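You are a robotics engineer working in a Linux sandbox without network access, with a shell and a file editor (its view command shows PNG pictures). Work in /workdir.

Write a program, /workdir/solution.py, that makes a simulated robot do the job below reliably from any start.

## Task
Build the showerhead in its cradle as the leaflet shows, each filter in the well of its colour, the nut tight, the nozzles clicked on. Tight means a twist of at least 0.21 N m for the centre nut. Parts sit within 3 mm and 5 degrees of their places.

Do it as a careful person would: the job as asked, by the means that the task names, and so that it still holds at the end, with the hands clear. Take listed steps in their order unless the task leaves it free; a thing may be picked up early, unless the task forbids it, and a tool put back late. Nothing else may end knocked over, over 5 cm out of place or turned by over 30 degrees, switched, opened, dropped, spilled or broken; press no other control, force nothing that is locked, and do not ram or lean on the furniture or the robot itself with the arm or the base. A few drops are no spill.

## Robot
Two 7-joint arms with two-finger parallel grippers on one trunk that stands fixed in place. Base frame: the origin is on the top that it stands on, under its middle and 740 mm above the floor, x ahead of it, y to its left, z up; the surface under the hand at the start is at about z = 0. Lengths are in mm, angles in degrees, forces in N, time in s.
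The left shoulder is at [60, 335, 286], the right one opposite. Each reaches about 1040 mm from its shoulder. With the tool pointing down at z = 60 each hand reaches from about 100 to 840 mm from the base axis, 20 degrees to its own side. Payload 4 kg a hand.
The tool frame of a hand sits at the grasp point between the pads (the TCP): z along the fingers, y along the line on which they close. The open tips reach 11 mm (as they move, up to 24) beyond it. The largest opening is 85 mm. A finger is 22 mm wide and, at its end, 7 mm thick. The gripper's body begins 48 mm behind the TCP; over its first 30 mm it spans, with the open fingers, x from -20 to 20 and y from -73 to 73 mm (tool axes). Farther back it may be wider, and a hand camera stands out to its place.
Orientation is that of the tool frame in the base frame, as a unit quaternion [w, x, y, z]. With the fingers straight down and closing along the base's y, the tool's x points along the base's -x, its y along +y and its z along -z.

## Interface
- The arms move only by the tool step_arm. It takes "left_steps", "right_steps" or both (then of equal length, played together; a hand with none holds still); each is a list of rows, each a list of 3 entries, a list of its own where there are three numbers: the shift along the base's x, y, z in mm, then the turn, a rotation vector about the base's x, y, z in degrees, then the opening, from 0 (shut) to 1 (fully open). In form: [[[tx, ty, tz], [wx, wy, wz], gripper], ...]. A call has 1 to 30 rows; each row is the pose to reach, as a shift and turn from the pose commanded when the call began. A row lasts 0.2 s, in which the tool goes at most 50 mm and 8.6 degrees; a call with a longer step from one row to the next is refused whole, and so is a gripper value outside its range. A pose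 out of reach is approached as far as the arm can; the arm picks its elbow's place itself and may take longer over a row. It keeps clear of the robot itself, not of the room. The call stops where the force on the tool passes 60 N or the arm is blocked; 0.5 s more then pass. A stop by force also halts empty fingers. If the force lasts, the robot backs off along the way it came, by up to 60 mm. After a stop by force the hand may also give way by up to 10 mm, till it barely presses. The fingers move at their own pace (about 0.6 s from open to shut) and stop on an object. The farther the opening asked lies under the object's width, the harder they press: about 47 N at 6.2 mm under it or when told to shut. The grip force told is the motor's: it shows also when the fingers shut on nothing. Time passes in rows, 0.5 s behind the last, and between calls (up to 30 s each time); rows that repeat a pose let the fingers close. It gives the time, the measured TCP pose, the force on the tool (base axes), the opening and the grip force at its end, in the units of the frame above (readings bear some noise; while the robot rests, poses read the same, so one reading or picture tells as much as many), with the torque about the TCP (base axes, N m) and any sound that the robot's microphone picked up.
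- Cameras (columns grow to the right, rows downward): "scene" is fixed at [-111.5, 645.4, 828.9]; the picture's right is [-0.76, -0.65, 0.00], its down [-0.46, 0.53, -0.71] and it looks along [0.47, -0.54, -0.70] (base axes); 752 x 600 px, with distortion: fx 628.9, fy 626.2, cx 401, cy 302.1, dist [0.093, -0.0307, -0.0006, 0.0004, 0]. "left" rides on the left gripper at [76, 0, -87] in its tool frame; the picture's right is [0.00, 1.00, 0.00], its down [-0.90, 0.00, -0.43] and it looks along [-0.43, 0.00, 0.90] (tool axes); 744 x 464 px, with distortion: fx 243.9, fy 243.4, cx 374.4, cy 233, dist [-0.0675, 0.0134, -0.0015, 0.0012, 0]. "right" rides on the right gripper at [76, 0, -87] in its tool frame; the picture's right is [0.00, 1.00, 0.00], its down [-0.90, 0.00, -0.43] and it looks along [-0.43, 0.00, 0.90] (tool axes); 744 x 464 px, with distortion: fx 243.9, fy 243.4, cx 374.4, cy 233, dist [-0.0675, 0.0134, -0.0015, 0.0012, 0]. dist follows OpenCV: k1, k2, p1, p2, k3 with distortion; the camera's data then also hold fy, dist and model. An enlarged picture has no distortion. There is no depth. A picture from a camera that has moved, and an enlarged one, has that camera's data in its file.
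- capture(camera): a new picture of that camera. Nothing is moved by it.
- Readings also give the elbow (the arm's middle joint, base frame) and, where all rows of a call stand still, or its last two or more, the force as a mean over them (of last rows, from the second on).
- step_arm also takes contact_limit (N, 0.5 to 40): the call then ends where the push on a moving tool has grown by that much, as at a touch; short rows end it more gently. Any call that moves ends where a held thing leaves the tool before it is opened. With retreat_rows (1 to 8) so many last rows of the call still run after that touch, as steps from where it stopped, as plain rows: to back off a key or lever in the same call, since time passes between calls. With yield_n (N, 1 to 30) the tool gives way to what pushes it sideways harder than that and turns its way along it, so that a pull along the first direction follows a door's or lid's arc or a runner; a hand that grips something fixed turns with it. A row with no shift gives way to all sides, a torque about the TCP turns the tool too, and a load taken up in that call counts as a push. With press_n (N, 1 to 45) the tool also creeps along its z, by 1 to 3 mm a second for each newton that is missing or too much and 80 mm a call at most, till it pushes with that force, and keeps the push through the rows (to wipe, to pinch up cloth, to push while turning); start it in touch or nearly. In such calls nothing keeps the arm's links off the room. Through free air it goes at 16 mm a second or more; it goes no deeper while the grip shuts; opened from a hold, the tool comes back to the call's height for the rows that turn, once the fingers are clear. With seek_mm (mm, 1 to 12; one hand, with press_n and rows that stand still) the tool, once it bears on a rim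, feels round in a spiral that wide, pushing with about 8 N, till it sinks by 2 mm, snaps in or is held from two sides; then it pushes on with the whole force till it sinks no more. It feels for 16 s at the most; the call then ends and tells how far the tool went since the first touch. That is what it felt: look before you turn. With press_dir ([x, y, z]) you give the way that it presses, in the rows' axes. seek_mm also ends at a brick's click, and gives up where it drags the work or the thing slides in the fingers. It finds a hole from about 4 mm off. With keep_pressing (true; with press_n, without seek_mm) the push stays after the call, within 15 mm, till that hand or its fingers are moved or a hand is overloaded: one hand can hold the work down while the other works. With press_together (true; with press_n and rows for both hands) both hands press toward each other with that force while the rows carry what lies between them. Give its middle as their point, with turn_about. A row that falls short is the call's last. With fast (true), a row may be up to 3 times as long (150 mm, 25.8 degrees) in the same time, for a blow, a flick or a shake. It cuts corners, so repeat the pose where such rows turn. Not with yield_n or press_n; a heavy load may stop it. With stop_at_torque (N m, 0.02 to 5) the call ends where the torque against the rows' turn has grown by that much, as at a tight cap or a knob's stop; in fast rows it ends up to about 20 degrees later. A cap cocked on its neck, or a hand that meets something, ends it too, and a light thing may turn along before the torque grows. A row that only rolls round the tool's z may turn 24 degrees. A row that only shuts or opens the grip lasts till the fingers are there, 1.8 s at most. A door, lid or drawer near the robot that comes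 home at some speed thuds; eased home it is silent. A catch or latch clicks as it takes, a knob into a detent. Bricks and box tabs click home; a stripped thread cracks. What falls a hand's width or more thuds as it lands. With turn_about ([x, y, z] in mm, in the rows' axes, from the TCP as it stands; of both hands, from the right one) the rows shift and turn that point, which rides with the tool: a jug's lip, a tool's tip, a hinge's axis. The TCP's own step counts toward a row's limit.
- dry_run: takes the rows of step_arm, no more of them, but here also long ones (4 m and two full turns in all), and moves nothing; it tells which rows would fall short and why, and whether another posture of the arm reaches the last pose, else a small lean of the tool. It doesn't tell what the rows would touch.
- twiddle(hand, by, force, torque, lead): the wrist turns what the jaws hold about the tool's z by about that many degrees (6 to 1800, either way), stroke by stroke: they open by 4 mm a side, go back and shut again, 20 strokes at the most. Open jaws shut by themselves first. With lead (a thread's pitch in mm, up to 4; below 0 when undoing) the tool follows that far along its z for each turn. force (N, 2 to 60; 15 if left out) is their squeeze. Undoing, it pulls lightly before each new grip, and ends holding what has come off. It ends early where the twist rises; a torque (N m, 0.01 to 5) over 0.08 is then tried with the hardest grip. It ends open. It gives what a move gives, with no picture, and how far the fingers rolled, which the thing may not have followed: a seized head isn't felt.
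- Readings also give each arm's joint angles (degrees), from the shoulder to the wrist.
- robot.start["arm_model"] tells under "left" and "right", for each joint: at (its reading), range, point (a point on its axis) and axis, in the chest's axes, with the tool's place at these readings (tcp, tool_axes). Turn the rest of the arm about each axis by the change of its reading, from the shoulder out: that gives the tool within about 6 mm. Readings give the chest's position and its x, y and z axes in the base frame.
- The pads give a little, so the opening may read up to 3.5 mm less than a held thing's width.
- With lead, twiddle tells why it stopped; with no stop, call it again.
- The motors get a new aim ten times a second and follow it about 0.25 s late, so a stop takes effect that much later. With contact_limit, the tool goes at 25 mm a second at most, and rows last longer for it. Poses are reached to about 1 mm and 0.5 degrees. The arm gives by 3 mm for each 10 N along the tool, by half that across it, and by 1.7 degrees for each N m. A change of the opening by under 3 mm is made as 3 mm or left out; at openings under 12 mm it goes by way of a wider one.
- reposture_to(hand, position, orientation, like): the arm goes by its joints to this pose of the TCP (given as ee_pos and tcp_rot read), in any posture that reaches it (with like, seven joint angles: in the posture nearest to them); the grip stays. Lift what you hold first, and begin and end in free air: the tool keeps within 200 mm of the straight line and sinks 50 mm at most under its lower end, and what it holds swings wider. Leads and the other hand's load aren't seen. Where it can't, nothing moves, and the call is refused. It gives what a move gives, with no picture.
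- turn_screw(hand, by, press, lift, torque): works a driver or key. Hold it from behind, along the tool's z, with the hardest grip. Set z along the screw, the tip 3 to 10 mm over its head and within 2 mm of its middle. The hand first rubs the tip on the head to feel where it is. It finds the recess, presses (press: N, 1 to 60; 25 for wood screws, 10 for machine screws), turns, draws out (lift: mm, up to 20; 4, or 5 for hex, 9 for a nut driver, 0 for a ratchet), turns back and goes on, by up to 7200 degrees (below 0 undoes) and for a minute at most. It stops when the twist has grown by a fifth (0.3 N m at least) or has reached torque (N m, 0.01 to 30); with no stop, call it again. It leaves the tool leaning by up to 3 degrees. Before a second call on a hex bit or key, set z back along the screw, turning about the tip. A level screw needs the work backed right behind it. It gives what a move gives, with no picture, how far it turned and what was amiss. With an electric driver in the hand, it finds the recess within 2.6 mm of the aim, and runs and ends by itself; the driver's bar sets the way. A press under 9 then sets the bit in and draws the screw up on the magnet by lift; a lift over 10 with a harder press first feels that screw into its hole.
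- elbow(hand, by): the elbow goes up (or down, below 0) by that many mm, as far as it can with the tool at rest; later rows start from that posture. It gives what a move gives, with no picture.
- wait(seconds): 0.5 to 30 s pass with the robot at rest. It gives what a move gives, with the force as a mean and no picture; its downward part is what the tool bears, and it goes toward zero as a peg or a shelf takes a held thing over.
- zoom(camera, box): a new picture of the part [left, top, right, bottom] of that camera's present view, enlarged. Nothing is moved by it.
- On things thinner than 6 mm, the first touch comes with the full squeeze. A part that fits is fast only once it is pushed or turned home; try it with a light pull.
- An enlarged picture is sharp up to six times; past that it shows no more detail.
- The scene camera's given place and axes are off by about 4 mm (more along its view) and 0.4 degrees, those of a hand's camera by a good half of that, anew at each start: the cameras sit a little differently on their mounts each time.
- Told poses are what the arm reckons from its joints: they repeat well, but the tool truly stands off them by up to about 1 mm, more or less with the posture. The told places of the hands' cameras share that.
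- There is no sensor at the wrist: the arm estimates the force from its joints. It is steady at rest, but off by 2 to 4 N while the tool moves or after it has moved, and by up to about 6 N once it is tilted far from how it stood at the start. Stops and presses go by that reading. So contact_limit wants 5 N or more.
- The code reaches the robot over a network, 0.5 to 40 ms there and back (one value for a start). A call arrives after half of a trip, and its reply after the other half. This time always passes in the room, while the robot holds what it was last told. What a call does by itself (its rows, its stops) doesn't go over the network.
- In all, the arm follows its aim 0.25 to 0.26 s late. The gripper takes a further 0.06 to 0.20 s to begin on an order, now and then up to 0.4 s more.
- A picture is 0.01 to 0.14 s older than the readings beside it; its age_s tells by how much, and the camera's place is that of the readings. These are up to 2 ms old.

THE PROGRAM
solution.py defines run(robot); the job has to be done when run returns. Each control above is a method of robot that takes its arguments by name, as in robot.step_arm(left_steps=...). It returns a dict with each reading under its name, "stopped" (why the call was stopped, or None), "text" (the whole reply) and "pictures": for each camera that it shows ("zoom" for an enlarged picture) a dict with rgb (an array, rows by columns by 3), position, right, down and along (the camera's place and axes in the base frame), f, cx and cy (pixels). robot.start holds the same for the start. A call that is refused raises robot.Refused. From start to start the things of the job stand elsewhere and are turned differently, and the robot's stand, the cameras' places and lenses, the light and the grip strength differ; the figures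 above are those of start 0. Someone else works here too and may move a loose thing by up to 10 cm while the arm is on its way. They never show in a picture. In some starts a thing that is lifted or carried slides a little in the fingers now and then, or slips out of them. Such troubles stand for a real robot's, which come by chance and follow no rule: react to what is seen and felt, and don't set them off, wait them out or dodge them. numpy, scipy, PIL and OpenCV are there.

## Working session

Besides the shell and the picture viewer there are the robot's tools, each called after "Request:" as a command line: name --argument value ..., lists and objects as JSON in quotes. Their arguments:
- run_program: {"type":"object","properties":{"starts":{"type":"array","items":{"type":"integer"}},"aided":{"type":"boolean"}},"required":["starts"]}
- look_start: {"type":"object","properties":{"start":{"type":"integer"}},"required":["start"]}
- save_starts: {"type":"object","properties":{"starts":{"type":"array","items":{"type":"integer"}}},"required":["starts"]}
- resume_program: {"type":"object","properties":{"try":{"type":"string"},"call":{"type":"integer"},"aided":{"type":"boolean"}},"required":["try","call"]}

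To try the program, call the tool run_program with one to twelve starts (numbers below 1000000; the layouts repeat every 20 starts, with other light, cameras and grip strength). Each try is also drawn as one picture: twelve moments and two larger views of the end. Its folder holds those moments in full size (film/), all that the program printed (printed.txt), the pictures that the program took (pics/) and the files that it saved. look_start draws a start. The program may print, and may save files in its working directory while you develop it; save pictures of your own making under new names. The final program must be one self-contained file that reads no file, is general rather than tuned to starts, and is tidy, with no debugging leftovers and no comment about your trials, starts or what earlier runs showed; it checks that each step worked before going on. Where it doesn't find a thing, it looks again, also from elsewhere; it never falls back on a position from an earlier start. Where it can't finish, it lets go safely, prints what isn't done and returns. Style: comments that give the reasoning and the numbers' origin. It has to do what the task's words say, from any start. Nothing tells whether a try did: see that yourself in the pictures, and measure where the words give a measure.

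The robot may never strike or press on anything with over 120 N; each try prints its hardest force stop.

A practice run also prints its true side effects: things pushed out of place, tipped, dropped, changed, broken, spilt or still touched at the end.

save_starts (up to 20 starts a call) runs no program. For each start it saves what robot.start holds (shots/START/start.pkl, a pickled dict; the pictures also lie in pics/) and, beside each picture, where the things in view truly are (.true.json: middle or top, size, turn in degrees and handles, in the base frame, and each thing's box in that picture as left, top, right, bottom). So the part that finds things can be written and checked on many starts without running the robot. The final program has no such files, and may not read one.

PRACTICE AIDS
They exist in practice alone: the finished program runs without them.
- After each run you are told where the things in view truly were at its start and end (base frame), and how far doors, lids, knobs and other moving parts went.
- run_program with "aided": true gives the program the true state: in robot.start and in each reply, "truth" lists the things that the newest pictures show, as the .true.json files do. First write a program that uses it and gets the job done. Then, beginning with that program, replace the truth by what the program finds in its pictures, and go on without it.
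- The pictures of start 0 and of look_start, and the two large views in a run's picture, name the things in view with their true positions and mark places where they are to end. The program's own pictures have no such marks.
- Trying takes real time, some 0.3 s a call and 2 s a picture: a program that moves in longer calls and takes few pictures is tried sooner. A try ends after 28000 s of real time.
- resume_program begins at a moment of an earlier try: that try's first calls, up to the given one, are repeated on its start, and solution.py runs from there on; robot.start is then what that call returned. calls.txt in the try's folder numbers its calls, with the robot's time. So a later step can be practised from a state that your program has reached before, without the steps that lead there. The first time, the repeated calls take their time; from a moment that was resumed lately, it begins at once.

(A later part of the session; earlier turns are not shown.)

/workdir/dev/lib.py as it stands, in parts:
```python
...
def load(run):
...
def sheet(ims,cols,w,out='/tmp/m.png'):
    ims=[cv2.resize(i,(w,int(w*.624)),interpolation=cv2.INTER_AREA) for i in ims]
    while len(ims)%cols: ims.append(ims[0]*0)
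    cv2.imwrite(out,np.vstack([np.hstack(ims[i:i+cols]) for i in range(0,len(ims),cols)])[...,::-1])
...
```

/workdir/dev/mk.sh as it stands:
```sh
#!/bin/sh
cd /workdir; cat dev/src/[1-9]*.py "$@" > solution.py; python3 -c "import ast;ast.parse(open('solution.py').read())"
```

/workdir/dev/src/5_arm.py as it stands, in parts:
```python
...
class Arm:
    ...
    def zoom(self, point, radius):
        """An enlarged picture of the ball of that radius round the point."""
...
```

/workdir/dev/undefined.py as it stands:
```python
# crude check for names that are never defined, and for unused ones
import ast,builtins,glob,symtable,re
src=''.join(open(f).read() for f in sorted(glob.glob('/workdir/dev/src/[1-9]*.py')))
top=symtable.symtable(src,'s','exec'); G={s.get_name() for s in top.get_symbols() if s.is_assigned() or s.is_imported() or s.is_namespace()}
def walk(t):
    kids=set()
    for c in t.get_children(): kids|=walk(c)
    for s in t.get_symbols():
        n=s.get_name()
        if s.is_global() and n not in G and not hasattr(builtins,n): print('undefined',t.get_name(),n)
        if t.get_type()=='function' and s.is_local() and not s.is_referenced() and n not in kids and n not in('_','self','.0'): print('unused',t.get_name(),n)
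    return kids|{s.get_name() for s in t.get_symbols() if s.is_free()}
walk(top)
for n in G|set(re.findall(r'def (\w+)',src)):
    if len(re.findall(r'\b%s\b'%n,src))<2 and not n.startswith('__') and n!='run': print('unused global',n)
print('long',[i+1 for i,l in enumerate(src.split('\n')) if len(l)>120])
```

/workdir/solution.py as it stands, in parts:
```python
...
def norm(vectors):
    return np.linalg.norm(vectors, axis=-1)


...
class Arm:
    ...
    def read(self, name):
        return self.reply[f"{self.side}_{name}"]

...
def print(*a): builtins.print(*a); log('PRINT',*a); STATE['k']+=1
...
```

```bash
cd /workdir/dev; ./mk.sh; cat src/1_base.py; sed -n '1,/^def best_shifts/p' src/3_vision.py; sed -n '/^def fit_pads/,$p' src/3_vision.py; grep -n -iE "trial|debug|start [0-9]|earlier run|open\(|pickle|imwrite" ../solution.py
```

```text
"""Builds the showerhead in its cradle in the leaflet's order: post seal, four filters, diffuser
disc, spray plate, centre nut, six nozzles.

Every part is a turned shape of known size, so one enlarged picture from a hand camera gives its
whole pose: the shape's edges are fitted to the picture's. The same fit finds a part on the table,
measures it between the fingers just before it goes in, and checks it on its seat afterwards.

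Lengths are in mm, angles in degrees, forces in N; poses are in the base frame unless said otherwise.
"""
import contextlib
import itertools
from dataclasses import dataclass

import cv2
import numpy as np
from scipy.spatial import cKDTree
from scipy.spatial.transform import Rotation

UP = np.array([0.0, 0.0, 1.0])


class Setback(Exception):
    """A step did not work out; the part it was about is looked for and tried again."""


class Stuck(Exception):
    """The job cannot be finished."""


# ---------------------------------------------------------------------------------- geometry

def norm(vectors):
    return np.linalg.norm(vectors, axis=-1)


def unit(vectors):
    return vectors / np.maximum(norm(vectors), 1e-9)[..., None]


def turn(x=0.0, y=0.0, z=0.0):
    """The matrix of a rotation vector."""
    return cv2.Rodrigues(np.radians([float(x), float(y), float(z)]))[0]


def turn_vector(matrix):
    return Rotation.from_matrix(matrix).as_rotvec(degrees=True)


def shortest_turn(first, second):
    """The turn that takes one unit vector to another."""
    axis = np.cross(first, second)
    if norm(axis) < 1e-6:
        axis = 1e-6 * unit(np.cross(first, [0.6, 0.8, 0.0]))
    return turn(*unit(axis) * np.degrees(np.arctan2(norm(axis), np.dot(first, second))))


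def wrap(angle, period=360.0):
    return (angle + period / 2) % period - period / 2


def bearing(vector):
    return float(np.degrees(np.arctan2(vector[1], vector[0])))


def polar(radius, angle, z=0.0):
    return np.array([radius * np.cos(np.radians(angle)), radius * np.sin(np.radians(angle)), z])


def grid(*ranges):
    return np.stack(np.meshgrid(*ranges, indexing="ij"), -1).reshape(-1, len(ranges)).astype(float)


def span(reach, step):
    """Values a step apart from -reach to reach, with zero among them."""
    count = int(round(reach / step))
    return np.arange(-count, count + 1) * float(step)


class Pose:
    """A frame: its origin, and its axes as the columns of a matrix."""

    def __init__(self, at=(0, 0, 0), axes=None):
        self.at = np.array(at, float)
        self.axes = np.eye(3) if axes is None else np.array(axes, float)

    def __matmul__(self, other):
        return Pose(self.to_world(other.at), self.axes @ other.axes)

    def inverse(self):
        return Pose(-self.at @ self.axes, self.axes.T)

    def to_world(self, points):
        return np.asarray(points, float) @ self.axes.T + self.at

    def to_local(self, points):
        return (np.asarray(points, float) - self.at) @ self.axes

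    def shifted(self, shift):
        return Pose(self.at + shift, self.axes)

    def turned(self, matrix, about):
        return Pose(about + matrix @ (self.at - about), matrix @ self.axes)

    @property
    def yaw(self):
        return bearing(self.axes[:, 0])

    @property
    def tilt(self):
        return float(np.degrees(np.arccos(np.clip(self.axes[2, 2], -1, 1))))


# ---------------------------------------------------------------------------------- pictures

TIP_REACH = 24.0  # how far the shut fingers end beyond the TCP (the robot's data)


def tip_reach(opening):
    """How far the finger tips stand beyond the TCP: they swing on 57 mm links, back to 11 mm when fully open."""
    return min(TIP_REACH, float(np.sqrt(57.15 ** 2 - (opening / 2 - 5) ** 2)) - 32.1)


class Shot:
    """A picture with its camera. For a hand's camera also the tool's pose and the fingers' opening."""

    def __init__(self, picture, correction=Pose(), tool=None, opening=85.0):
        self.rgb = np.ascontiguousarray(picture["rgb"][..., :3], np.uint8)
        self.camera = told_camera(picture) @ correction
        self.focal = np.array([picture["f"], picture.get("fy", picture["f"])], float)
        self.centre = np.array([picture["cx"], picture["cy"]], float)
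        self.distortion = picture.get("dist")
        self.size = np.array(self.rgb.shape[1::-1])
        self.tool, self.opening = tool, opening
        # In logarithms a contrast is the same in light and shade; the 25 keeps the grain of black down.
        self.tones = np.log(self.rgb.astype(np.float32) + 25)
        self._blurred = {}

    def project(self, points):
        local = self.camera.to_local(points)
        flat = local[..., :2] / np.maximum(local[..., 2:], 1.0)
        if self.distortion is not None:
            k1, k2, p1, p2, k3 = self.distortion
            x, y = flat[..., 0].clip(-3, 3), flat[..., 1].clip(-3, 3)
            r2 = x * x + y * y
            radial = 1 + r2 * (k1 + r2 * (k2 + r2 * k3))
            flat = np.stack([x * radial + 2 * p1 * x * y + p2 * (r2 + 2 * x * x),
                             y * radial + 2 * p2 * x * y + p1 * (r2 + 2 * y * y)], -1)
        return flat * self.focal + self.centre

    def scale(self, point):
        """Pixels for a millimetre at that point."""
        return self.focal[0] / max(self.camera.to_local(point)[2], 20.0)

    def blurred(self, sigma):
        sigma = round(float(sigma), 1)
        if sigma not in self._blurred:
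            self._blurred[sigma] = cv2.GaussianBlur(self.tones, (0, 0), sigma)
        return self._blurred[sigma]

    def shows(self, points):
        """Which points lie in the frame and not behind the camera's own gripper."""
        pixels = self.project(points)
        seen = ((pixels > 3) & (pixels < self.size - 4)).all(-1)
        if self.tool is None:
            return seen
        eye, local = self.tool.to_local(self.camera.at), self.tool.to_local(points)
        half, tip = self.opening / 2, tip_reach(self.opening)
        # Where the line of sight crosses planes of the tool's x, it must miss pads, links and palm.
        for x in (28.0, 19.0, 11.0, 0.0, -11.0):
            share = (eye[0] - x) / np.maximum(eye[0] - local[..., 0], 1e-6)
            y = abs(eye[1] + share * (local[..., 1] - eye[1]))
            z = eye[2] + share * (local[..., 2] - eye[2])
            blocked = z < -53
            if abs(x) < 20:
                blocked |= (z < tip - 34) & (y > np.interp(z, [-70, tip - 44], [5, half - 2]))
            if abs(x) < 12:
                blocked |= (z < tip + 0.5) & (y > half - 0.4) & (y < half + 15)
            seen &= ~(blocked & (share < 1))
        return seen

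    def normals(self, points, tangents):
        """The pixels of edge points, and the unit vectors across the edges there."""
        pixels = self.project(points)
        along = unit(self.project(points + 0.01 * tangents) - pixels)
        return pixels, along[..., ::-1] * [1, -1]


def told_camera(picture):
    axes = np.stack([picture["right"], picture["down"], picture["along"]], 1)
    return Pose(picture["position"], Rotation.from_matrix(axes).as_matrix())


def sample(image, pixels):
    """The image at fractional pixels; the array of pixels may have any shape."""
    flat = pixels.reshape(-1, 2).astype(np.float32)
    padded = np.resize(flat, (len(flat) // 1024 + 1, 1024, 2))  # remap limits the sides of its map
    values = cv2.remap(image, padded, None, cv2.INTER_LINEAR, borderMode=cv2.BORDER_REPLICATE)
    return values.reshape((-1,) + image.shape[2:])[:len(flat)].reshape(pixels.shape[:-1] + image.shape[2:])


# ------------------------------------------------------------------------ fitting shapes to edges

# A fit's slack: how far the pose may be off along and about the three axes.
LEVEL = [9, 9, 3, 0.3, 0.3, 30]  # for something that rests on a level face
ANYHOW = [9, 9, 9, 9, 9, 30]


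@dataclass
class Fit:
    pose: Pose
    quality: float  # the share of the shape's visible edges that the picture bears out


def best_of(fits):
    return max(fits, key=lambda fit: fit.quality)


def edge_scores(shot, points, tangents, shifts, sigma):
    """For each shift of the edge points, how well they lie on the picture's edges (0 to 1)."""
    _, across = shot.normals(points, tangents)
    pixels = shot.project(points + shifts[:, None])
    image, step = shot.blurred(0.6 * sigma), 1.3 * sigma * across
    side = step[:, ::-1] * [1, -1]
    contrast = norm(sample(image, pixels + step) - sample(image, pixels - step))
    contrast -= norm(sample(image, pixels + side) - sample(image, pixels - side))
    return np.tanh(contrast.clip(0) / 0.25).mean(1)


def nearest_edges(shot, points, tangents, reach):
    """The picture's edge across each point, within reach pixels: its place, normal and trust (0 to 1)."""
    pixels, across = shot.normals(points, tangents)
    offsets = span(reach + 1.5, 0.5)
    line = pixels[:, None] + offsets[:, None] * across[:, None]
    side = (across[:, ::-1] * [1, -1])[:, None]
    tones = sum(sample(shot.blurred(1.0), line + k * side) for k in (-2, 0, 2)) / 3
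    slope = norm(tones[:, 4:] - tones[:, :-4])
    before, here, after, offsets = slope[:, :-2], slope[:, 1:-1], slope[:, 2:], offsets[3:-3]
    peaks = here * ((here >= before) & (here > after))
    best = np.arange(len(points)), (np.sqrt(peaks) * np.exp(-(offsets / reach) ** 2)).argmax(1)
    bend = np.minimum(before[best] - 2 * here[best] + after[best], -1e-6)
    offset = offsets[best[1]] + (0.25 * (before[best] - after[best]) / bend).clip(-0.5, 0.5)
    return pixels + offset[:, None] * across, across, ((peaks[best] - 0.02) / 0.06).clip(0, 1)


def settle(shot, points, tangents, pose, pivot, slack, reach, axes=np.eye(3)):
    """Moves a pose until its edge points lie on the picture's edges (robust Gauss-Newton)."""
    pivot, change = pose.to_world(pivot), np.zeros(6)
    prior = np.diag(1 / np.square(slack))
    for pixels_out in (reach, reach, 0.7 * reach, 0.5 * reach, 0.35 * reach, 0, 0):
        pixels_out = max(pixels_out, 2.0)
        world = pose.to_world(points)
        found, across, trust = nearest_edges(shot, world, tangents @ pose.axes.T, pixels_out)
        pixels = shot.project(world)
        miss = ((found - pixels) * across).sum(1)
        motions = list(axes.T) + [np.radians(np.cross(axis, world - pivot)) for axis in axes.T]
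        rates = np.stack([((shot.project(world + 0.01 * m) - pixels) * across).sum(1) / 0.01 for m in motions], 1)
        step = np.zeros(6)
        for _ in range(3):
            # Neighbouring points err alike, so each counts as a tenth of a one-pixel reading.
            weights = 0.1 * trust / (1 + ((miss - rates @ step) / (0.35 * pixels_out)) ** 2)
            step = np.linalg.solve(rates.T @ (weights[:, None] * rates) + prior,
                                   rates.T @ (weights * miss) - prior @ change)
        pose = pose.turned(turn(*axes @ step[3:]), pivot).shifted(axes @ step[:3])
        pivot, change = pivot + axes @ step[:3], change + step
    return Fit(pose, float(np.mean(trust / (1 + ((miss - rates @ step) / 1.3) ** 4))))


def in_sight(shot, points, others):
    """Which points the picture shows: neither the gripper nor one of the other (shape, pose) pairs hides them."""
    seen = shot.shows(points)
    for other, place in others:
        seen[seen] = ~other.hides(place.to_local(points[seen]), place.to_local(shot.camera.at))
    return seen


def visible_edges(shot, shape, pose, with_marks, others=()):
    """Points and tangents, in the shape's frame, of the edges that the picture should show."""
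    points, tangents = shape.edges(pose.to_local(shot.camera.at), with_marks)
    seen = in_sight(shot, pose.to_world(points), others)
    return points[seen], tangents[seen]


def best_shifts(shot, shape, poses, shifts, grain, others=()):
def fit_pads(shot):
    """Where the picture shows the tool to be, by its pads."""
    points, tangents = pad_edges(shot.opening)
    pose = shot.tool
    for reach, grain in ((9, 1.0), (1.5, 0.3)):  # a camera may sit several mm off its mount
        shifts = grid(*[span(reach, grain)] * 3) @ shot.camera.axes.T
        sigma = max(1.0, 0.55 * grain * shot.scale(pose.at))
        scores = edge_scores(shot, pose.to_world(points), tangents @ pose.axes.T, shifts, sigma)
        pose = pose.shifted(shifts[scores.argmax()])
    return settle(shot, points, tangents, pose, UP * 5, [5, 5, 5, 0.2, 0.2, 0.2], 3)

1272:        trials = [((0, 180), [0]), ((90,), [0])] if not room.in_cradle(spot) else []
1274:            trials.append((range(0, 181, 18), np.arange(0, 73, 18) if raised else [0]))
1275:        for tilts, floors in trials:
```

```bash
cd /workdir/dev; sed -i 's/\btrials\b/postures/g' src/7_handling.py; python3 - <<'E'
import glob
fs=sorted(glob.glob('src/[1-9]*.py'))
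for f in fs:
    s=open(f).read().strip('\n')+('\n' if f==fs[-1] else '\n\n\n'); open(f,'w').write(s)
E
./mk.sh; python3 undefined.py | tail -1; grep -n -B2 -- "^# -----" ../solution.py | tr '\n' ' ' | sed -E 's/-{5,}//g'; wc ../solution.py; md5sum ../solution.py; cp ../solution.py final_a.py
```

```text
long []
28- 29- 30:#  geometry -- 111- 112- 113:#  shapes -- 256- 257- 258:#  pictures -- 344- 345- 346:#  fitting shapes to edges -- 496- 497- 498:#  finding things in wide pictures -- 618- 619- 620:#  arms -- 913- 914- 915:#  what is where -- 1053- 1054- 1055:#  searching, taking and carrying -- 1550- 1551- 1552:#  assembly   1899  12420 101410 ../solution.py
b9b7719aa0901f1100c8a8efbedd0c2e  ../solution.py
```

Request:
run_program --starts '[1400,2401,3402,4404,5406,6408,7410,8411,9413,10416,11417,12419]'

```text
start 1400: the program ran to its end; ended at 765 s after 566 calls; force stops 0; side effects: none; picture: runs/037_start1400/film.png
truly, at the start (base frame, mm): post seal middle [246.0, 312.0, 12.0], turned -158.0 degrees; cotton filter middle [390.0, -132.0, 12.0], turned -128.0 degrees; carbon filter middle [338.0, 111.0, 12.0], turned -18.0 degrees; citrus filter middle [520.0, 209.0, 12.0], turned -79.0 degrees; mineral filter middle [181.0, -24.0, 12.0], turned 118.0 degrees; diffuser disc middle [381.0, 330.0, 8.0], turned -148.0 degrees; spray plate middle [531.0, -248.0, 18.0], turned -110.0 degrees; nozzle middle [86.0, 73.0, 8.0], turned -61.0 degrees; nozzle middle [198.0, -293.0, 8.0], turned 38.0 degrees; nozzle middle [255.0, -156.0, 8.0], turned 69.0 degrees; nozzle middle [369.0, -237.0, 8.0], turned -164.0 degrees; nozzle middle [256.0, -109.0, 8.0], turned 107.0 degrees; nozzle middle [349.0, -191.0, 8.0], turned 140.0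 degrees; centre nut middle [419.0, 153.0, 8.0], turned 113.0 degrees; showerhead body middle [394.0, 0.0, 48.0], turned -90.0 degrees; shower leaflet middle [666.0, 306.0, 133.0], turned -95.0 degrees
truly, at the end (base frame, mm): post seal middle [321.0, -1.0, 30.0], turned 150.0 degrees; cotton filter middle [343.0, -23.0, 30.0], turned -114.0 degrees; carbon filter middle [343.0, 22.0, 30.0], turned -108.0 degrees; mineral filter middle [298.0, -24.0, 30.0], turned 42.0 degrees; diffuser disc middle [320.0, -1.0, 50.0], turned 174.0 degrees; spray plate middle [320.0, 0.0, 55.0], turned -90.0 degrees; nozzle middle [289.0, -18.0, 70.0], turned -67.0 degrees; nozzle middle [351.0, -18.0, 70.0], turned 92.0 degrees; nozzle middle [320.0, 36.0, 70.0], turned 53.0 degrees; nozzle middle [320.0, -36.0, 70.0], turned -76.0 degrees; nozzle middle [351.0, 18.0, 71.0], turned 103.0 degrees; nozzle middle [289.0, 18.0, 70.0], turned -167.0 degrees; centre nut middle [320.0, -1.0, 81.0], turned 111.0 degrees
The showerhead is built.

start 2401: the program ran to its end; ended at 719 s after 504 calls; force stops 0; side effects: none; picture: runs/037_start2401/film.png
truly, at the start (base frame, mm): post seal middle [312.0, 310.0, 12.0], turned -6.0 degrees; cotton filter middle [145.0, 159.0, 12.0], turned -29.0 degrees; carbon filter middle [301.0, 238.0, 12.0], turned 152.0 degrees; citrus filter middle [192.0, 247.0, 12.0], turned -36.0 degrees; mineral filter middle [312.0, 155.0, 12.0], turned 78.0 degrees; diffuser disc middle [283.0, 454.0, 8.0], turned 101.0 degrees; spray plate middle [390.0, -246.0, 18.0], turned 88.0 degrees; nozzle middle [134.0, 24.0, 8.0], turned 34.0 degrees; nozzle middle [349.0, -133.0, 8.0], turned 131.0 degrees; nozzle middle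 [204.0, -156.0, 8.0], turned 148.0 degrees; nozzle middle [199.0, -84.0, 8.0], turned -153.0 degrees; nozzle middle [262.0, -150.0, 8.0], turned -176.0 degrees; nozzle middle [351.0, -339.0, 8.0], turned -83.0 degrees; centre nut middle [198.0, 41.0, 8.0], turned 81.0 degrees; showerhead body middle [394.0, 0.0, 48.0], turned -90.0 degrees; shower leaflet middle [537.0, 356.0, 133.0], turned -93.0 degrees
truly, at the end (base frame, mm): post seal middle [320.0, -1.0, 30.0], turned -60.0 degrees; cotton filter middle [342.0, -24.0, 30.0], turned 12.0 degrees; carbon filter middle [342.0, 22.0, 30.0], turned 138.0 degrees; citrus filter middle [297.0, 22.0, 30.0], turned 24.0 degrees; mineral filter middle [297.0, -23.0, 30.0], turned 4.0 degrees; diffuser disc middle [319.0, -1.0, 50.0], turned 34.0 degrees; spray plate middle [319.0, -1.0, 55.0], turned 149.0 degrees; nozzle middle [289.0, 18.0, 70.0], turned -26.0 degrees; nozzle middle [320.0, 35.0, 71.0], turned 68.0 degrees; nozzle middle [318.0, -37.0, 70.0], turned 63.0 degrees; nozzle middle [351.0, 17.0, 71.0], turned -62.0 degrees; nozzle middle [288.0, -18.0, 70.0], turned -101.0 degrees; nozzle middle [350.0, -19.0, 70.0], turned -115.0 degrees; centre nut middle [319.0, -1.0, 81.0], turned 30.0 degrees; shower leaflet middle [537.0, 356.0, 133.0], turned -93.0 degrees
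carbon filter: the carbon filter was not between the fingers; trying again
The showerhead is built.

start 3402: the program ran to its end; ended at 724 s after 511 calls; force stops 0; side effects: none; picture: runs/037_start3402/film.png
truly, at the start (base frame, mm): post seal middle [254.0, -186.0, 12.0], turned 142.0 degrees; cotton filter middle [340.0, 370.0, 12.0], turned -20.0 degrees; carbon filter middle [233.0, 349.0, 12.0], turned -30.0 degrees; citrus filter middle [243.0, 186.0, 12.0], turned 62.0 degrees; mineral filter middle [194.0, 133.0, 12.0], turned -44.0 degrees; diffuser disc middle [380.0, 494.0, 8.0], turned -46.0 degrees; spray plate middle [345.0, -315.0, 18.0], turned 180.0 degrees; nozzle middle [370.0, -119.0, 8.0], turned -67.0 degrees; nozzle middle [272.0, -93.0, 8.0], turned 101.0 degrees; nozzle middle [172.0, -173.0, 8.0], turned -27.0 degrees; nozzle middle [205.0, 24.0, 8.0], turned 93.0 degrees; nozzle middle [538.0, -169.0, 8.0], turned 138.0 degrees; nozzle middle [221.0, -77.0, 8.0], turned 78.0 degrees; centre nut middle [481.0, -59.0, 8.0], turned -40.0 degrees; showerhead body middle [394.0, 50.0, 48.0], turned -90.0 degrees; shower leaflet middle [634.0, 398.0, 133.0], turned -88.0 degrees
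truly, at the end (base frame, mm): post seal middle [321.0, 50.0, 30.0], turned 166.0 degrees; cotton filter middle [344.0, 28.0, 30.0], turned -66.0 degrees; carbon filter middle [344.0, 73.0, 30.0], turned 17.0 degrees; citrus filter middle [298.0, 73.0, 30.0], turned 129.0 degrees; mineral filter middle [298.0, 28.0, 30.0], turned -136.0 degrees; diffuser disc middle [321.0, 51.0, 50.0], turned -109.0 degrees; spray plate middle [321.0, 50.0, 55.0], turned -150.0 degrees; nozzle middle [290.0, 32.0, 70.0], turned -6.0 degrees; nozzle middle [321.0, 86.0, 70.0], turned 163.0 degrees; nozzle middle [321.0, 14.0, 70.0], turned -69.0 degrees; nozzle middle [352.0, 68.0, 70.0], turned 71.0 degrees; nozzle middle [353.0, 32.0, 70.0], turned -102.0 degrees; nozzle middle [290.0, 68.0, 70.0], turned 117.0 degrees; centre nut middle [321.0, 50.0, 81.0], turned -56.0 degrees; shower leaflet middle [634.0, 398.0, 133.0], turned -88.0 degrees
The showerhead is built.

start 4404: the program ran to its end; ended at 827 s after 584 calls; force stops 0; side effects: none; picture: runs/037_start4404/film.png
truly, at the start (base frame, mm): post seal middle [247.0, -63.0, 12.0], turned -13.0 degrees; cotton filter middle [229.0, 243.0, 12.0], turned 110.0 degrees; carbon filter middle [305.0, 284.0, 12.0], turned 53.0 degrees; citrus filter middle [162.0, 149.0, 12.0], turned 20.0 degrees; mineral filter middle [139.0, 274.0, 12.0], turned 93.0 degrees; diffuser disc middle [221.0, 462.0, 8.0], turned -157.0 degrees; spray plate middle [441.0, -141.0, 18.0], turned -81.0 degrees; nozzle middle [81.0, 62.0, 8.0], turned 113.0 degrees; nozzle middle [103.0, -31.0, 8.0], turned -33.0 degrees; nozzle middle [136.0, -127.0, 8.0], turned -135.0 degrees; nozzle middle [386.0, -4.0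, 8.0], turned -62.0 degrees; nozzle middle [231.0, -190.0, 8.0], turned 112.0 degrees; nozzle middle [62.0, -149.0, 8.0], turned -30.0 degrees; centre nut middle [364.0, 250.0, 8.0], turned 168.0 degrees; showerhead body middle [344.0, 100.0, 48.0], turned -90.0 degrees; shower leaflet middle [637.0, 353.0, 133.0], turned -82.0 degrees
truly, at the end (base frame, mm): post seal middle [269.0, 100.0, 30.0], turned -2.0 degrees; cotton filter middle [291.0, 78.0, 30.0], turned 169.0 degrees; carbon filter middle [292.0, 123.0, 30.0], turned -68.0 degrees; citrus filter middle [247.0, 124.0, 30.0], turned 109.0 degrees; mineral filter middle [246.0, 77.0, 30.0], turned -52.0 degrees; diffuser disc middle [269.0, 100.0, 50.0], turned -146.0 degrees; spray plate middle [270.0, 101.0, 55.0], turned -31.0 degrees; nozzle middle [301.0, 118.0, 70.0], turned 41.0 degrees; nozzle middle [239.0, 119.0, 70.0], turned 33.0 degrees; nozzle middle [238.0, 83.0, 70.0], turned -10.0 degrees; nozzle middle [270.0, 137.0, 70.0], turned -37.0 degrees; nozzle middle [269.0, 65.0, 70.0], turned 75.0 degrees; nozzle middle [301.0, 82.0, 70.0], turned 17.0 degrees; centre nut middle [269.0, 100.0, 81.0], turned 109.0 degrees; showerhead body middle [344.0, 100.0, 48.0], turned -90.0 degrees; shower leaflet middle [637.0, 353.0, 133.0], turned -82.0 degrees
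The showerhead is built.

start 5406: the program ran to its end; ended at 755 s after 561 calls; force stops 0; side effects: none; picture: runs/037_start5406/film.png
truly, at the start (base frame, mm): post seal middle [323.0, 253.0, 12.0], turned 149.0 degrees; cotton filter middle [218.0, 163.0, 12.0], turned -136.0 degrees; carbon filter middle [115.0, 277.0, 12.0], turned -93.0 degrees; citrus filter middle [143.0, -1.0, 12.0], turned 80.0 degrees; diffuser disc middle [325.0, 157.0, 8.0], turned -78.0 degrees; spray plate middle [236.0, -288.0, 18.0], turned 0.0 degrees; nozzle middle [258.0, 266.0, 8.0], turned 62.0 degrees; nozzle middle [432.0, -237.0, 8.0], turned 154.0 degrees; nozzle middle [222.0, -165.0, 8.0], turned 62.0 degrees; nozzle middle [445.0, 39.0, 8.0], turned -28.0 degrees; nozzle middle [376.0, -189.0, 8.0], turned -54.0 degrees; centre nut middle [334.0, 52.0, 8.0], turned -133.0 degrees; showerhead body middle [344.0, -50.0, 48.0], turned -90.0 degrees; shower leaflet middle [523.0, 304.0, 133.0], turned -86.0 degrees; hose clips box middle [710.0, -580.0, 35.0], turned -86.0 degrees
truly, at the end (base frame, mm): spray plate middle [270.0, -49.0, 55.0], turned -31.0 degrees; nozzle middle [301.0, -67.0, 71.0], turned 102.0 degrees; nozzle middle [302.0, -32.0, 71.0], turned -53.0 degrees; nozzle middle [270.0, -85.0, 70.0], turned -127.0 degrees; nozzle middle [239.0, -67.0, 70.0], turned 168.0 degrees; nozzle middle [271.0, -13.0, 70.0], turned -20.0 degrees; nozzle middle [239.0, -31.0, 70.0], turned 22.0 degrees; centre nut middle [270.0, -49.0, 81.0], turned -163.0 degrees; shower leaflet middle [523.0, 304.0, 133.0], turned -86.0 degrees
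cotton filter: stopped in row 6 (right hand): the held thing left the tool; the commanded pose is now the measured one; trying again
nozzle: stopped in row 4 (left hand): the held thing left the tool; the commanded pose is now the measured one; trying again
The showerhead is built.

start 6408: the program ran to its end; ended at 700 s after 497 calls; force stops 0; side effects: none; picture: runs/037_start6408/film.png
truly, at the start (base frame, mm): post seal middle [356.0, -17.0, 12.0], turned 24.0 degrees; cotton filter middle [436.0, 323.0, 12.0], turned -164.0 degrees; carbon filter middle [168.0, 369.0, 12.0], turned 16.0 degrees; citrus filter middle [462.0, -37.0, 12.0], turned -151.0 degrees; mineral filter middle [354.0, 274.0, 12.0], turned 151.0 degrees; diffuser disc middle [416.0, 456.0, 8.0], turned -90.0 degrees; spray plate middle [426.0, -185.0, 18.0], turned 169.0 degrees; nozzle middle [103.0, -81.0, 8.0], turned -175.0 degrees; nozzle middle [75.0, -179.0, 8.0], turned 92.0 degrees; nozzle middle [543.0, -47.0, 8.0], turned -39.0 degrees; nozzle middle [289.0, -36.0, 8.0], turned -40.0 degrees; nozzle middle [304.0, -91.0, 8.0], turned 0.0 degrees; nozzle middle [300.0, 226.0, 8.0], turned 117.0 degrees; centre nut middle [248.0, 345.0, 8.0], turned -161.0 degrees; showerhead body middle [394.0, 100.0, 48.0], turned -90.0 degrees; shower leaflet middle [618.0, 416.0, 133.0], turned -78.0 degrees
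truly, at the end (base frame, mm): post seal middle [321.0, 99.0, 30.0], turned 26.0 degrees; cotton filter middle [344.0, 77.0, 30.0], turned -149.0 degrees; carbon filter middle [343.0, 122.0, 30.0], turned 52.0 degrees; citrus filter middle [298.0, 122.0, 30.0], turned 164.0 degrees; mineral filter middle [298.0, 77.0, 30.0], turned 30.0 degrees; diffuser disc middle [321.0, 99.0, 50.0], turned -132.0 degrees; spray plate middle [321.0, 98.0, 56.0], turned 149.0 degrees; nozzle middle [289.0, 81.0, 70.0], turned -128.0 degrees; nozzle middle [352.0, 80.0, 70.0], turned -159.0 degrees; nozzle middle [320.0, 62.0, 70.0], turned -171.0 degrees; nozzle middle [321.0, 134.0, 70.0], turned -81.0 degrees; nozzle middle [290.0, 117.0, 70.0], turned 51.0 degrees; nozzle middle [352.0, 116.0, 70.0], turned 166.0 degrees; centre nut middle [321.0, 99.0, 81.0], turned 133.0 degrees; shower leaflet middle [618.0, 416.0, 133.0], turned -78.0 degrees; showerhead body middle [395.0, 100.0, 48.0], turned -90.0 degrees
The showerhead is built.

start 7410: the program ran to its end; ended at 804 s after 572 calls; force stops 0; side effects: none; picture: runs/037_start7410/film.png
truly, at the start (base frame, mm): post seal middle [430.0, -62.0, 12.0], turned 32.0 degrees; cotton filter middle [275.0, 292.0, 12.0], turned -64.0 degrees; carbon filter middle [147.0, 305.0, 12.0], turned -134.0 degrees; citrus filter middle [166.0, 51.0, 12.0], turned -150.0 degrees; mineral filter middle [357.0, 248.0, 12.0], turned 111.0 degrees; diffuser disc middle [303.0, 454.0, 8.0], turned -93.0 degrees; spray plate middle [373.0, -252.0, 18.0], turned -35.0 degrees; nozzle middle [219.0, 247.0, 8.0], turned -73.0 degrees; nozzle middle [474.0, -2.0, 8.0], turned -122.0 degrees; nozzle middle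 [284.0, -65.0, 8.0], turned -37.0 degrees; nozzle middle [190.0, -196.0, 8.0], turned 60.0 degrees; nozzle middle [290.0, 14.0, 8.0], turned 6.0 degrees; centre nut middle [224.0, 126.0, 8.0], turned 141.0 degrees; showerhead body middle [394.0, 100.0, 48.0], turned -90.0 degrees; shower leaflet middle [569.0, 440.0, 133.0], turned -93.0 degrees
truly, at the end (base frame, mm): post seal middle [320.0, 99.0, 30.0], turned 33.0 degrees; cotton filter middle [343.0, 77.0, 30.0], turned -78.0 degrees; carbon filter middle [343.0, 122.0, 30.0], turned 77.0 degrees; citrus filter middle [297.0, 122.0, 30.0], turned -100.0 degrees; mineral filter middle [297.0, 77.0, 30.0], turned 25.0 degrees; diffuser disc middle [320.0, 100.0, 50.0], turned 163.0 degrees; spray plate middle [320.0, 100.0, 55.0], turned 32.0 degrees; nozzle middle [289.0, 117.0, 70.0], turned -41.0 degrees; nozzle middle [352.0, 83.0, 70.0], turned 42.0 degrees; nozzle middle [319.0, 136.0, 70.0], turned -96.0 degrees; nozzle middle [290.0, 81.0, 71.0], turned -116.0 degrees; nozzle middle [322.0, 64.0, 70.0], turned 56.0 degrees; nozzle middle [351.0, 119.0, 70.0], turned -51.0 degrees; centre nut middle [320.0, 100.0, 81.0], turned 129.0 degrees; shower leaflet middle [569.0, 440.0, 133.0], turned -93.0 degrees; showerhead body middle [395.0, 100.0, 48.0], turned -90.0 degrees
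The showerhead is built.

start 8411: the program ran to its end; ended at 699 s after 499 calls; force stops 0; side effects: none; picture: runs/037_start8411/film.png
truly, at the start (base frame, mm): post seal middle [238.0, 161.0, 12.0], turned 156.0 degrees; cotton filter middle [406.0, 225.0, 12.0], turned -58.0 degrees; carbon filter middle [383.0, 172.0, 12.0], turned 121.0 degrees; citrus filter middle [222.0, -178.0, 12.0], turned 163.0 degrees; mineral filter middle [163.0, 50.0, 12.0], turned 20.0 degrees; diffuser disc middle [298.0, 265.0, 8.0], turned 3.0 degrees; spray plate middle [375.0, -249.0, 18.0], turned 67.0 degrees; nozzle middle [244.0, -354.0, 8.0], turned 40.0 degrees; nozzle middle [119.0, -198.0, 8.0], turned -29.0 degrees; nozzle middle [218.0, 16.0, 8.0], turned 140.0 degrees; nozzle middle [187.0, -67.0, 8.0], turned -123.0 degrees; nozzle middle [241.0, -231.0, 8.0], turned 98.0 degrees; nozzle middle [189.0, -249.0, 8.0], turned 66.0 degrees; centre nut middle [397.0, 77.0, 8.0], turned -32.0 degrees; showerhead body middle [394.0, -50.0, 48.0], turned -90.0 degrees; hose clips box middle [760.0, -580.0, 35.0], turned -86.0 degrees
truly, at the end (base frame, mm): post seal middle [320.0, -49.0, 30.0], turned 127.0 degrees; cotton filter middle [342.0, -71.0, 30.0], turned -163.0 degrees; carbon filter middle [342.0, -26.0, 30.0], turned 122.0 degrees; citrus filter middle [298.0, -26.0, 30.0], turned -168.0 degrees; mineral filter middle [296.0, -71.0, 30.0], turned -56.0 degrees; diffuser disc middle [320.0, -49.0, 50.0], turned -25.0 degrees; spray plate middle [320.0, -49.0, 55.0], turned 90.0 degrees; nozzle middle [352.0, -67.0, 71.0], turned 16.0 degrees; nozzle middle [289.0, -67.0, 70.0], turned 38.0 degrees; nozzle middle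 [321.0, -13.0, 70.0], turned -139.0 degrees; nozzle middle [352.0, -31.0, 70.0], turned -153.0 degrees; nozzle middle [289.0, -31.0, 70.0], turned 138.0 degrees; nozzle middle [320.0, -85.0, 71.0], turned 43.0 degrees; centre nut middle [320.0, -49.0, 81.0], turned -40.0 degrees
The showerhead is built.

start 9413: the program ran to its end; ended at 769 s after 566 calls; force stops 0; side effects: none; picture: runs/037_start9413/film.png
truly, at the start (base frame, mm): post seal middle [210.0, -89.0, 12.0], turned -61.0 degrees; cotton filter middle [293.0, 162.0, 12.0], turned 149.0 degrees; carbon filter middle [171.0, 324.0, 12.0], turned 18.0 degrees; citrus filter middle [347.0, 231.0, 12.0], turned 8.0 degrees; mineral filter middle [217.0, 126.0, 12.0], turned -111.0 degrees; diffuser disc middle [276.0, 335.0, 8.0], turned -103.0 degrees; spray plate middle [517.0, -194.0, 18.0], turned -117.0 degrees; nozzle middle [175.0, 74.0, 8.0], turned -137.0 degrees; nozzle middle [326.0, -92.0, 8.0], turned -128.0 degrees; nozzle middle [355.0, -223.0, 8.0], turned -127.0 degrees; nozzle middle [262.0, -224.0, 8.0], turned -30.0 degrees; nozzle middle [131.0, 101.0, 8.0], turned 172.0 degrees; nozzle middle [504.0, 157.0, 8.0], turned -34.0 degrees; centre nut middle [393.0, -85.0, 8.0], turned -54.0 degrees; showerhead body middle [394.0, 50.0, 48.0], turned -90.0 degrees; shower leaflet middle [647.0, 380.0, 133.0], turned -93.0 degrees
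truly, at the end (base frame, mm): post seal middle [320.0, 50.0, 30.0], turned -31.0 degrees; cotton filter middle [342.0, 28.0, 30.0], turned -151.0 degrees; carbon filter middle [342.0, 73.0, 30.0], turned -53.0 degrees; citrus filter middle [296.0, 73.0, 30.0], turned 82.0 degrees; mineral filter middle [297.0, 28.0, 30.0], turned 156.0 degrees; diffuser disc middle [319.0, 50.0, 50.0], turned -156.0 degrees; spray plate middle [319.0, 50.0, 55.0], turned -91.0 degrees; nozzle middle [320.0, 86.0, 70.0], turned -121.0 degrees; nozzle middle [351.0, 67.0, 70.0], turned -130.0 degrees; nozzle middle [350.0, 31.0, 70.0], turned -71.0 degrees; nozzle middle [319.0, 14.0, 70.0], turned -44.0 degrees; nozzle middle [288.0, 68.0, 70.0], turned -142.0 degrees; nozzle middle [288.0, 32.0, 70.0], turned -77.0 degrees; centre nut middle [320.0, 50.0, 81.0], turned -54.0 degrees
The showerhead is built.

start 10416: the program ran to its end; ended at 715 s after 522 calls; force stops 0; side effects: none; picture: runs/037_start10416/film.png
truly, at the start (base frame, mm): post seal middle [283.0, 350.0, 12.0], turned 7.0 degrees; cotton filter middle [171.0, 231.0, 12.0], turned 58.0 degrees; carbon filter middle [355.0, 206.0, 12.0], turned -98.0 degrees; citrus filter middle [239.0, -39.0, 12.0], turned -12.0 degrees; mineral filter middle [284.0, 280.0, 12.0], turned -145.0 degrees; diffuser disc middle [371.0, 324.0, 8.0], turned 90.0 degrees; spray plate middle [222.0, -310.0, 18.0], turned 54.0 degrees; nozzle middle [388.0, -62.0, 8.0], turned 14.0 degrees; nozzle middle [440.0, 3.0, 8.0], turned -21.0 degrees; nozzle middle [262.0, -133.0, 8.0], turned -37.0 degrees; nozzle middle [332.0, -223.0, 8.0], turned 79.0 degrees; nozzle middle [168.0, -77.0, 8.0],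 turned -141.0 degrees; nozzle middle [393.0, -16.0, 8.0], turned -68.0 degrees; centre nut middle [402.0, 470.0, 8.0], turned 152.0 degrees; showerhead body middle [394.0, 100.0, 48.0], turned -90.0 degrees; shower leaflet middle [645.0, 443.0, 133.0], turned -101.0 degrees
truly, at the end (base frame, mm): post seal middle [320.0, 100.0, 30.0], turned -28.0 degrees; cotton filter middle [343.0, 78.0, 30.0], turned 119.0 degrees; carbon filter middle [344.0, 123.0, 30.0], turned -145.0 degrees; citrus filter middle [298.0, 123.0, 30.0], turned 79.0 degrees; mineral filter middle [298.0, 78.0, 30.0], turned -171.0 degrees; diffuser disc middle [321.0, 100.0, 50.0], turned 3.0 degrees; spray plate middle [321.0, 99.0, 55.0], turned 89.0 degrees; nozzle middle [290.0, 118.0, 70.0], turned 46.0 degrees; nozzle middle [322.0, 135.0, 70.0], turned -19.0 degrees; nozzle middle [320.0, 63.0, 70.0], turned -81.0 degrees; nozzle middle [351.0, 80.0, 70.0], turned 144.0 degrees; nozzle middle [289.0, 82.0, 70.0], turned -43.0 degrees; nozzle middle [352.0, 116.0, 70.0], turned 11.0 degrees; centre nut middle [320.0, 100.0, 81.0], turned 85.0 degrees; showerhead body middle [395.0, 100.0, 48.0], turned -90.0 degrees
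The showerhead is built.

start 11417: the program ran to its end; ended at 758 s after 528 calls; force stops 0; side effects: none; picture: runs/037_start11417/film.png
truly, at the start (base frame, mm): post seal middle [232.0, 175.0, 12.0], turned 158.0 degrees; cotton filter middle [142.0, -160.0, 12.0], turned 17.0 degrees; carbon filter middle [224.0, 27.0, 12.0], turned 161.0 degrees; citrus filter middle [139.0, 256.0, 12.0], turned -107.0 degrees; mineral filter middle [309.0, 213.0, 12.0], turned -102.0 degrees; diffuser disc middle [353.0, 81.0, 8.0], turned -87.0 degrees; spray plate middle [441.0, -413.0, 18.0], turned 73.0 degrees; nozzle middle [282.0, -360.0, 8.0], turned 120.0 degrees; nozzle middle [155.0, -63.0, 8.0], turned 175.0 degrees; nozzle middle [309.0, -209.0, 8.0], turned -29.0 degrees; nozzle middle [426.0, -235.0, 8.0], turned 16.0 degrees; nozzle middle [471.0, -231.0, 8.0], turned 46.0 degrees; nozzle middle [234.0, -243.0, 8.0], turned 84.0 degrees; centre nut middle [171.0, 75.0, 8.0], turned 3.0 degrees; shower leaflet middle [668.0, 182.0, 133.0], turned -98.0 degrees; showerhead body middle [394.0, -100.0, 48.0], turned -90.0 degrees
truly, at the end (base frame, mm): post seal middle [319.0, -99.0, 30.0], turned 124.0 degrees; cotton filter middle [342.0, -123.0, 30.0], turned 47.0 degrees; carbon filter middle [342.0, -77.0, 30.0], turned 84.0 degrees; citrus filter middle [297.0, -77.0, 30.0], turned -38.0 degrees; mineral filter middle [297.0, -122.0, 30.0], turned -128.0 degrees; diffuser disc middle [319.0, -99.0, 50.0], turned -44.0 degrees; spray plate middle [318.0, -99.0, 55.0], turned -149.0 degrees; nozzle middle [350.0, -117.0, 70.0], turned 86.0 degrees; nozzle middle [287.0, -81.0, 71.0], turned -114.0 degrees; nozzle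 middle [349.0, -81.0, 70.0], turned -45.0 degrees; nozzle middle [318.0, -63.0, 70.0], turned 90.0 degrees; nozzle middle [319.0, -135.0, 70.0], turned 122.0 degrees; nozzle middle [287.0, -117.0, 70.0], turned -176.0 degrees; centre nut middle [319.0, -99.0, 81.0], turned -103.0 degrees; showerhead body middle [394.0, -99.0, 48.0], turned -90.0 degrees
The showerhead is built.

start 12419: the program ran to its end; ended at 716 s after 535 calls; force stops 0; side effects: none; picture: runs/037_start12419/film.png
truly, at the start (base frame, mm): post seal middle [414.0, 245.0, 12.0], turned 93.0 degrees; cotton filter middle [339.0, 136.0, 12.0], turned 130.0 degrees; carbon filter middle [480.0, 13.0, 12.0], turned -125.0 degrees; citrus filter middle [187.0, 270.0, 12.0], turned 172.0 degrees; mineral filter middle [250.0, 63.0, 12.0], turned 49.0 degrees; diffuser disc middle [125.0, 61.0, 8.0], turned 115.0 degrees; spray plate middle [442.0, -324.0, 18.0], turned -120.0 degrees; nozzle middle [173.0, -63.0, 8.0], turned 133.0 degrees; nozzle middle [160.0, -108.0, 8.0], turned -89.0 degrees; nozzle middle [300.0, -352.0, 8.0], turned -10.0 degrees; nozzle middle [293.0, -279.0, 8.0], turned 5.0 degrees; nozzle middle [313.0, 19.0, 8.0], turned -28.0 degrees; nozzle middle [218.0, -192.0, 8.0], turned -37.0 degrees; centre nut middle [368.0, 63.0, 8.0], turned -23.0 degrees; shower leaflet middle [689.0, 184.0, 133.0], turned -84.0 degrees; showerhead body middle [394.0, -100.0, 48.0], turned -90.0 degrees
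truly, at the end (base frame, mm): post seal middle [321.0, -99.0, 30.0], turned 35.0 degrees; cotton filter middle [344.0, -122.0, 30.0], turned 114.0 degrees; carbon filter middle [344.0, -77.0, 30.0], turned 131.0 degrees; citrus filter middle [299.0, -77.0, 30.0], turned -143.0 degrees; mineral filter middle [298.0, -122.0, 30.0], turned -38.0 degrees; diffuser disc middle [321.0, -99.0, 50.0], turned 125.0 degrees; spray plate middle [321.0, -99.0, 55.0], turned -31.0 degrees; nozzle middle [290.0, -80.0, 70.0], turned -165.0 degrees; nozzle middle [290.0, -116.0, 71.0], turned -6.0 degrees; nozzle middle [352.0, -117.0, 70.0], turned -37.0 degrees; nozzle middle [321.0, -135.0, 70.0], turned 73.0 degrees; nozzle middle [322.0, -63.0, 70.0], turned -68.0 degrees; nozzle middle [353.0, -81.0, 70.0], turned -91.0 degrees; centre nut middle [321.0, -99.0, 81.0], turned -70.0 degrees; showerhead body middle [395.0, -100.0, 48.0], turned -91.0 degrees
The showerhead is built.
```

```bash
cd /workdir/dev; ls ../runs/037_start5406 ../runs/037_start5406/film | tr '\n' ' '; echo; for d in ../runs/033*; do echo "$(basename $d) twist: $(grep twist_on $d/log.txt | awk '{print $NF}' | tr '\n' ' ') clicks: $(grep HEARD $d/log.txt | grep -ciE 'snap|click')"; done; grep -h HEARD ../runs/033*/log.txt | sed -E 's/^[0-9]+ [0-9]+s //; s/[0-9.]+/N/g' | sort | uniq -c | sort -rn | head -5 | cut -c1-120
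```

```text
../runs/037_start5406: calls.txt film film.png pics printed.txt solution.py  ../runs/037_start5406/film: 00_0s.png 01_24s.png 02_60s.png 03_81s.png 04_103s.png 05_146s.png 06_185s.png 07_258s.png 08_321s.png 09_500s.png 10_685s.png 11_755s.png 
033_start327 twist: 0.43  clicks: 6
033_start335 twist: 0.26 0.32  clicks: 6
033_start346 twist: 0.1 0.4  clicks: 6
033_start360 twist:  clicks: 0
033_start361 twist: 0.38  clicks: 6
033_start363 twist: 0.37  clicks: 6
033_start365 twist: 0.24 0.28  clicks: 6
033_start367 twist: 0.27 0.39  clicks: 6
033_start369 twist:  clicks: 0
033_start372 twist: 0.31  clicks: 6
033_start374 twist: 0.21 0.25 0.39  clicks: 6
033_start378 twist: 0.41  clicks: 6
     60 HEARD snap
      8 HEARD thud
```

View /workdir/runs/037_start5406/film.png

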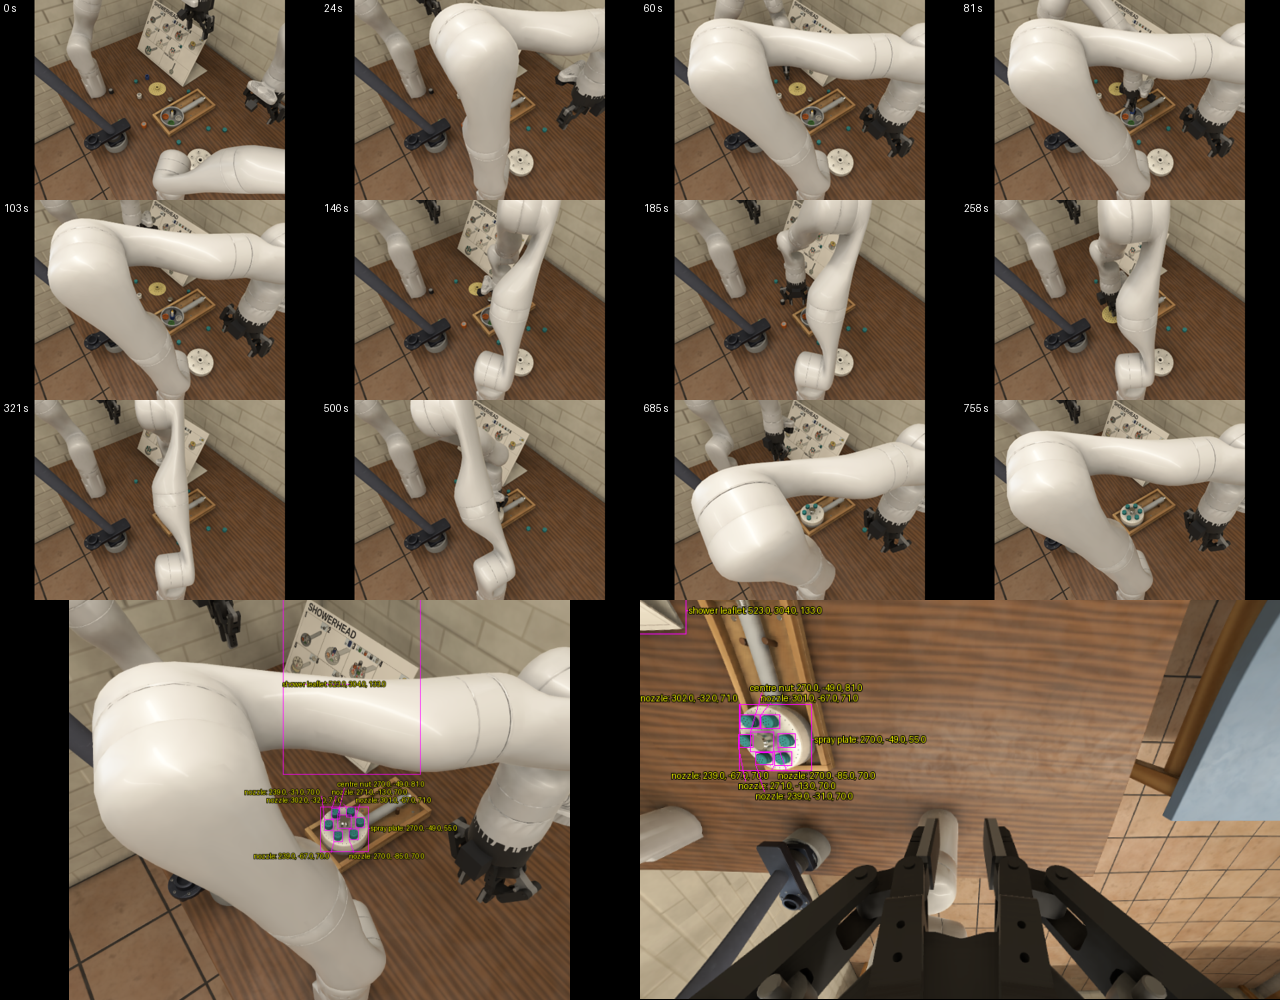

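```bash
cd /workdir/dev; cat > t7.py <<'E'
exec(open('/workdir/dev/lib.py').read())
ims=[]
for run,c in (('037_start5406',(270,-49)),('037_start1400',(320,0))):
    best=None
    for f in sorted(glob.glob(f'/workdir/runs/{run}/pics/*.json')):
        d=json.load(open(f))
        if 'position' not in d or d.get('dist'): continue
        p=np.array(d['position'])
        if abs(p[2]-237)<8 and norm(p[:2]-c)<35: best=f; break
    print(best)
    if best: ims.append(cv2.imread(best[:-4]+'png')[...,::-1])
sheet(ims,2,600)
E
ls ../runs/037_start5406/pics | wc -l; python3 t7.py; md5sum ../solution.py ../runs/037_start5406/solution.py
```

```text
240
/workdir/runs/037_start5406/pics/268_zoom.json
/workdir/runs/037_start1400/pics/055_zoom.json
b9b7719aa0901f1100c8a8efbedd0c2e  ../solution.py
b9b7719aa0901f1100c8a8efbedd0c2e  ../runs/037_start5406/solution.py
```

View /tmp/m.png

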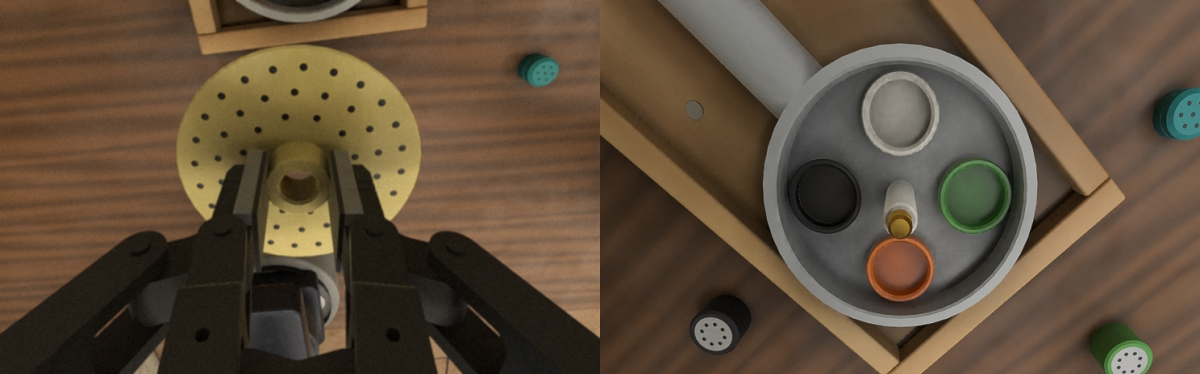

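```bash
cd /workdir/dev; cat > t7.py <<'E'
exec(open('/workdir/dev/lib.py').read())
ims=[]
for run,c in (('037_start5406',(270,-49)),('037_start1400',(320,0))):
    hits=[]
    for f in sorted(glob.glob(f'/workdir/runs/{run}/pics/*zoom.json')):
        p=np.array(json.load(open(f))['position'])
        if abs(p[2]-237)<8 and norm(p[:2]-c)<35 and int(f.split('/')[-1][:3])>150: hits.append(f)
    print(hits[1]); ims.append(cv2.imread(hits[1][:-4]+'png')[...,::-1])
sheet(ims,2,600)
E
python3 t7.py
```

```text
/workdir/runs/037_start5406/pics/269_zoom.json
/workdir/runs/037_start1400/pics/307_zoom.json
```

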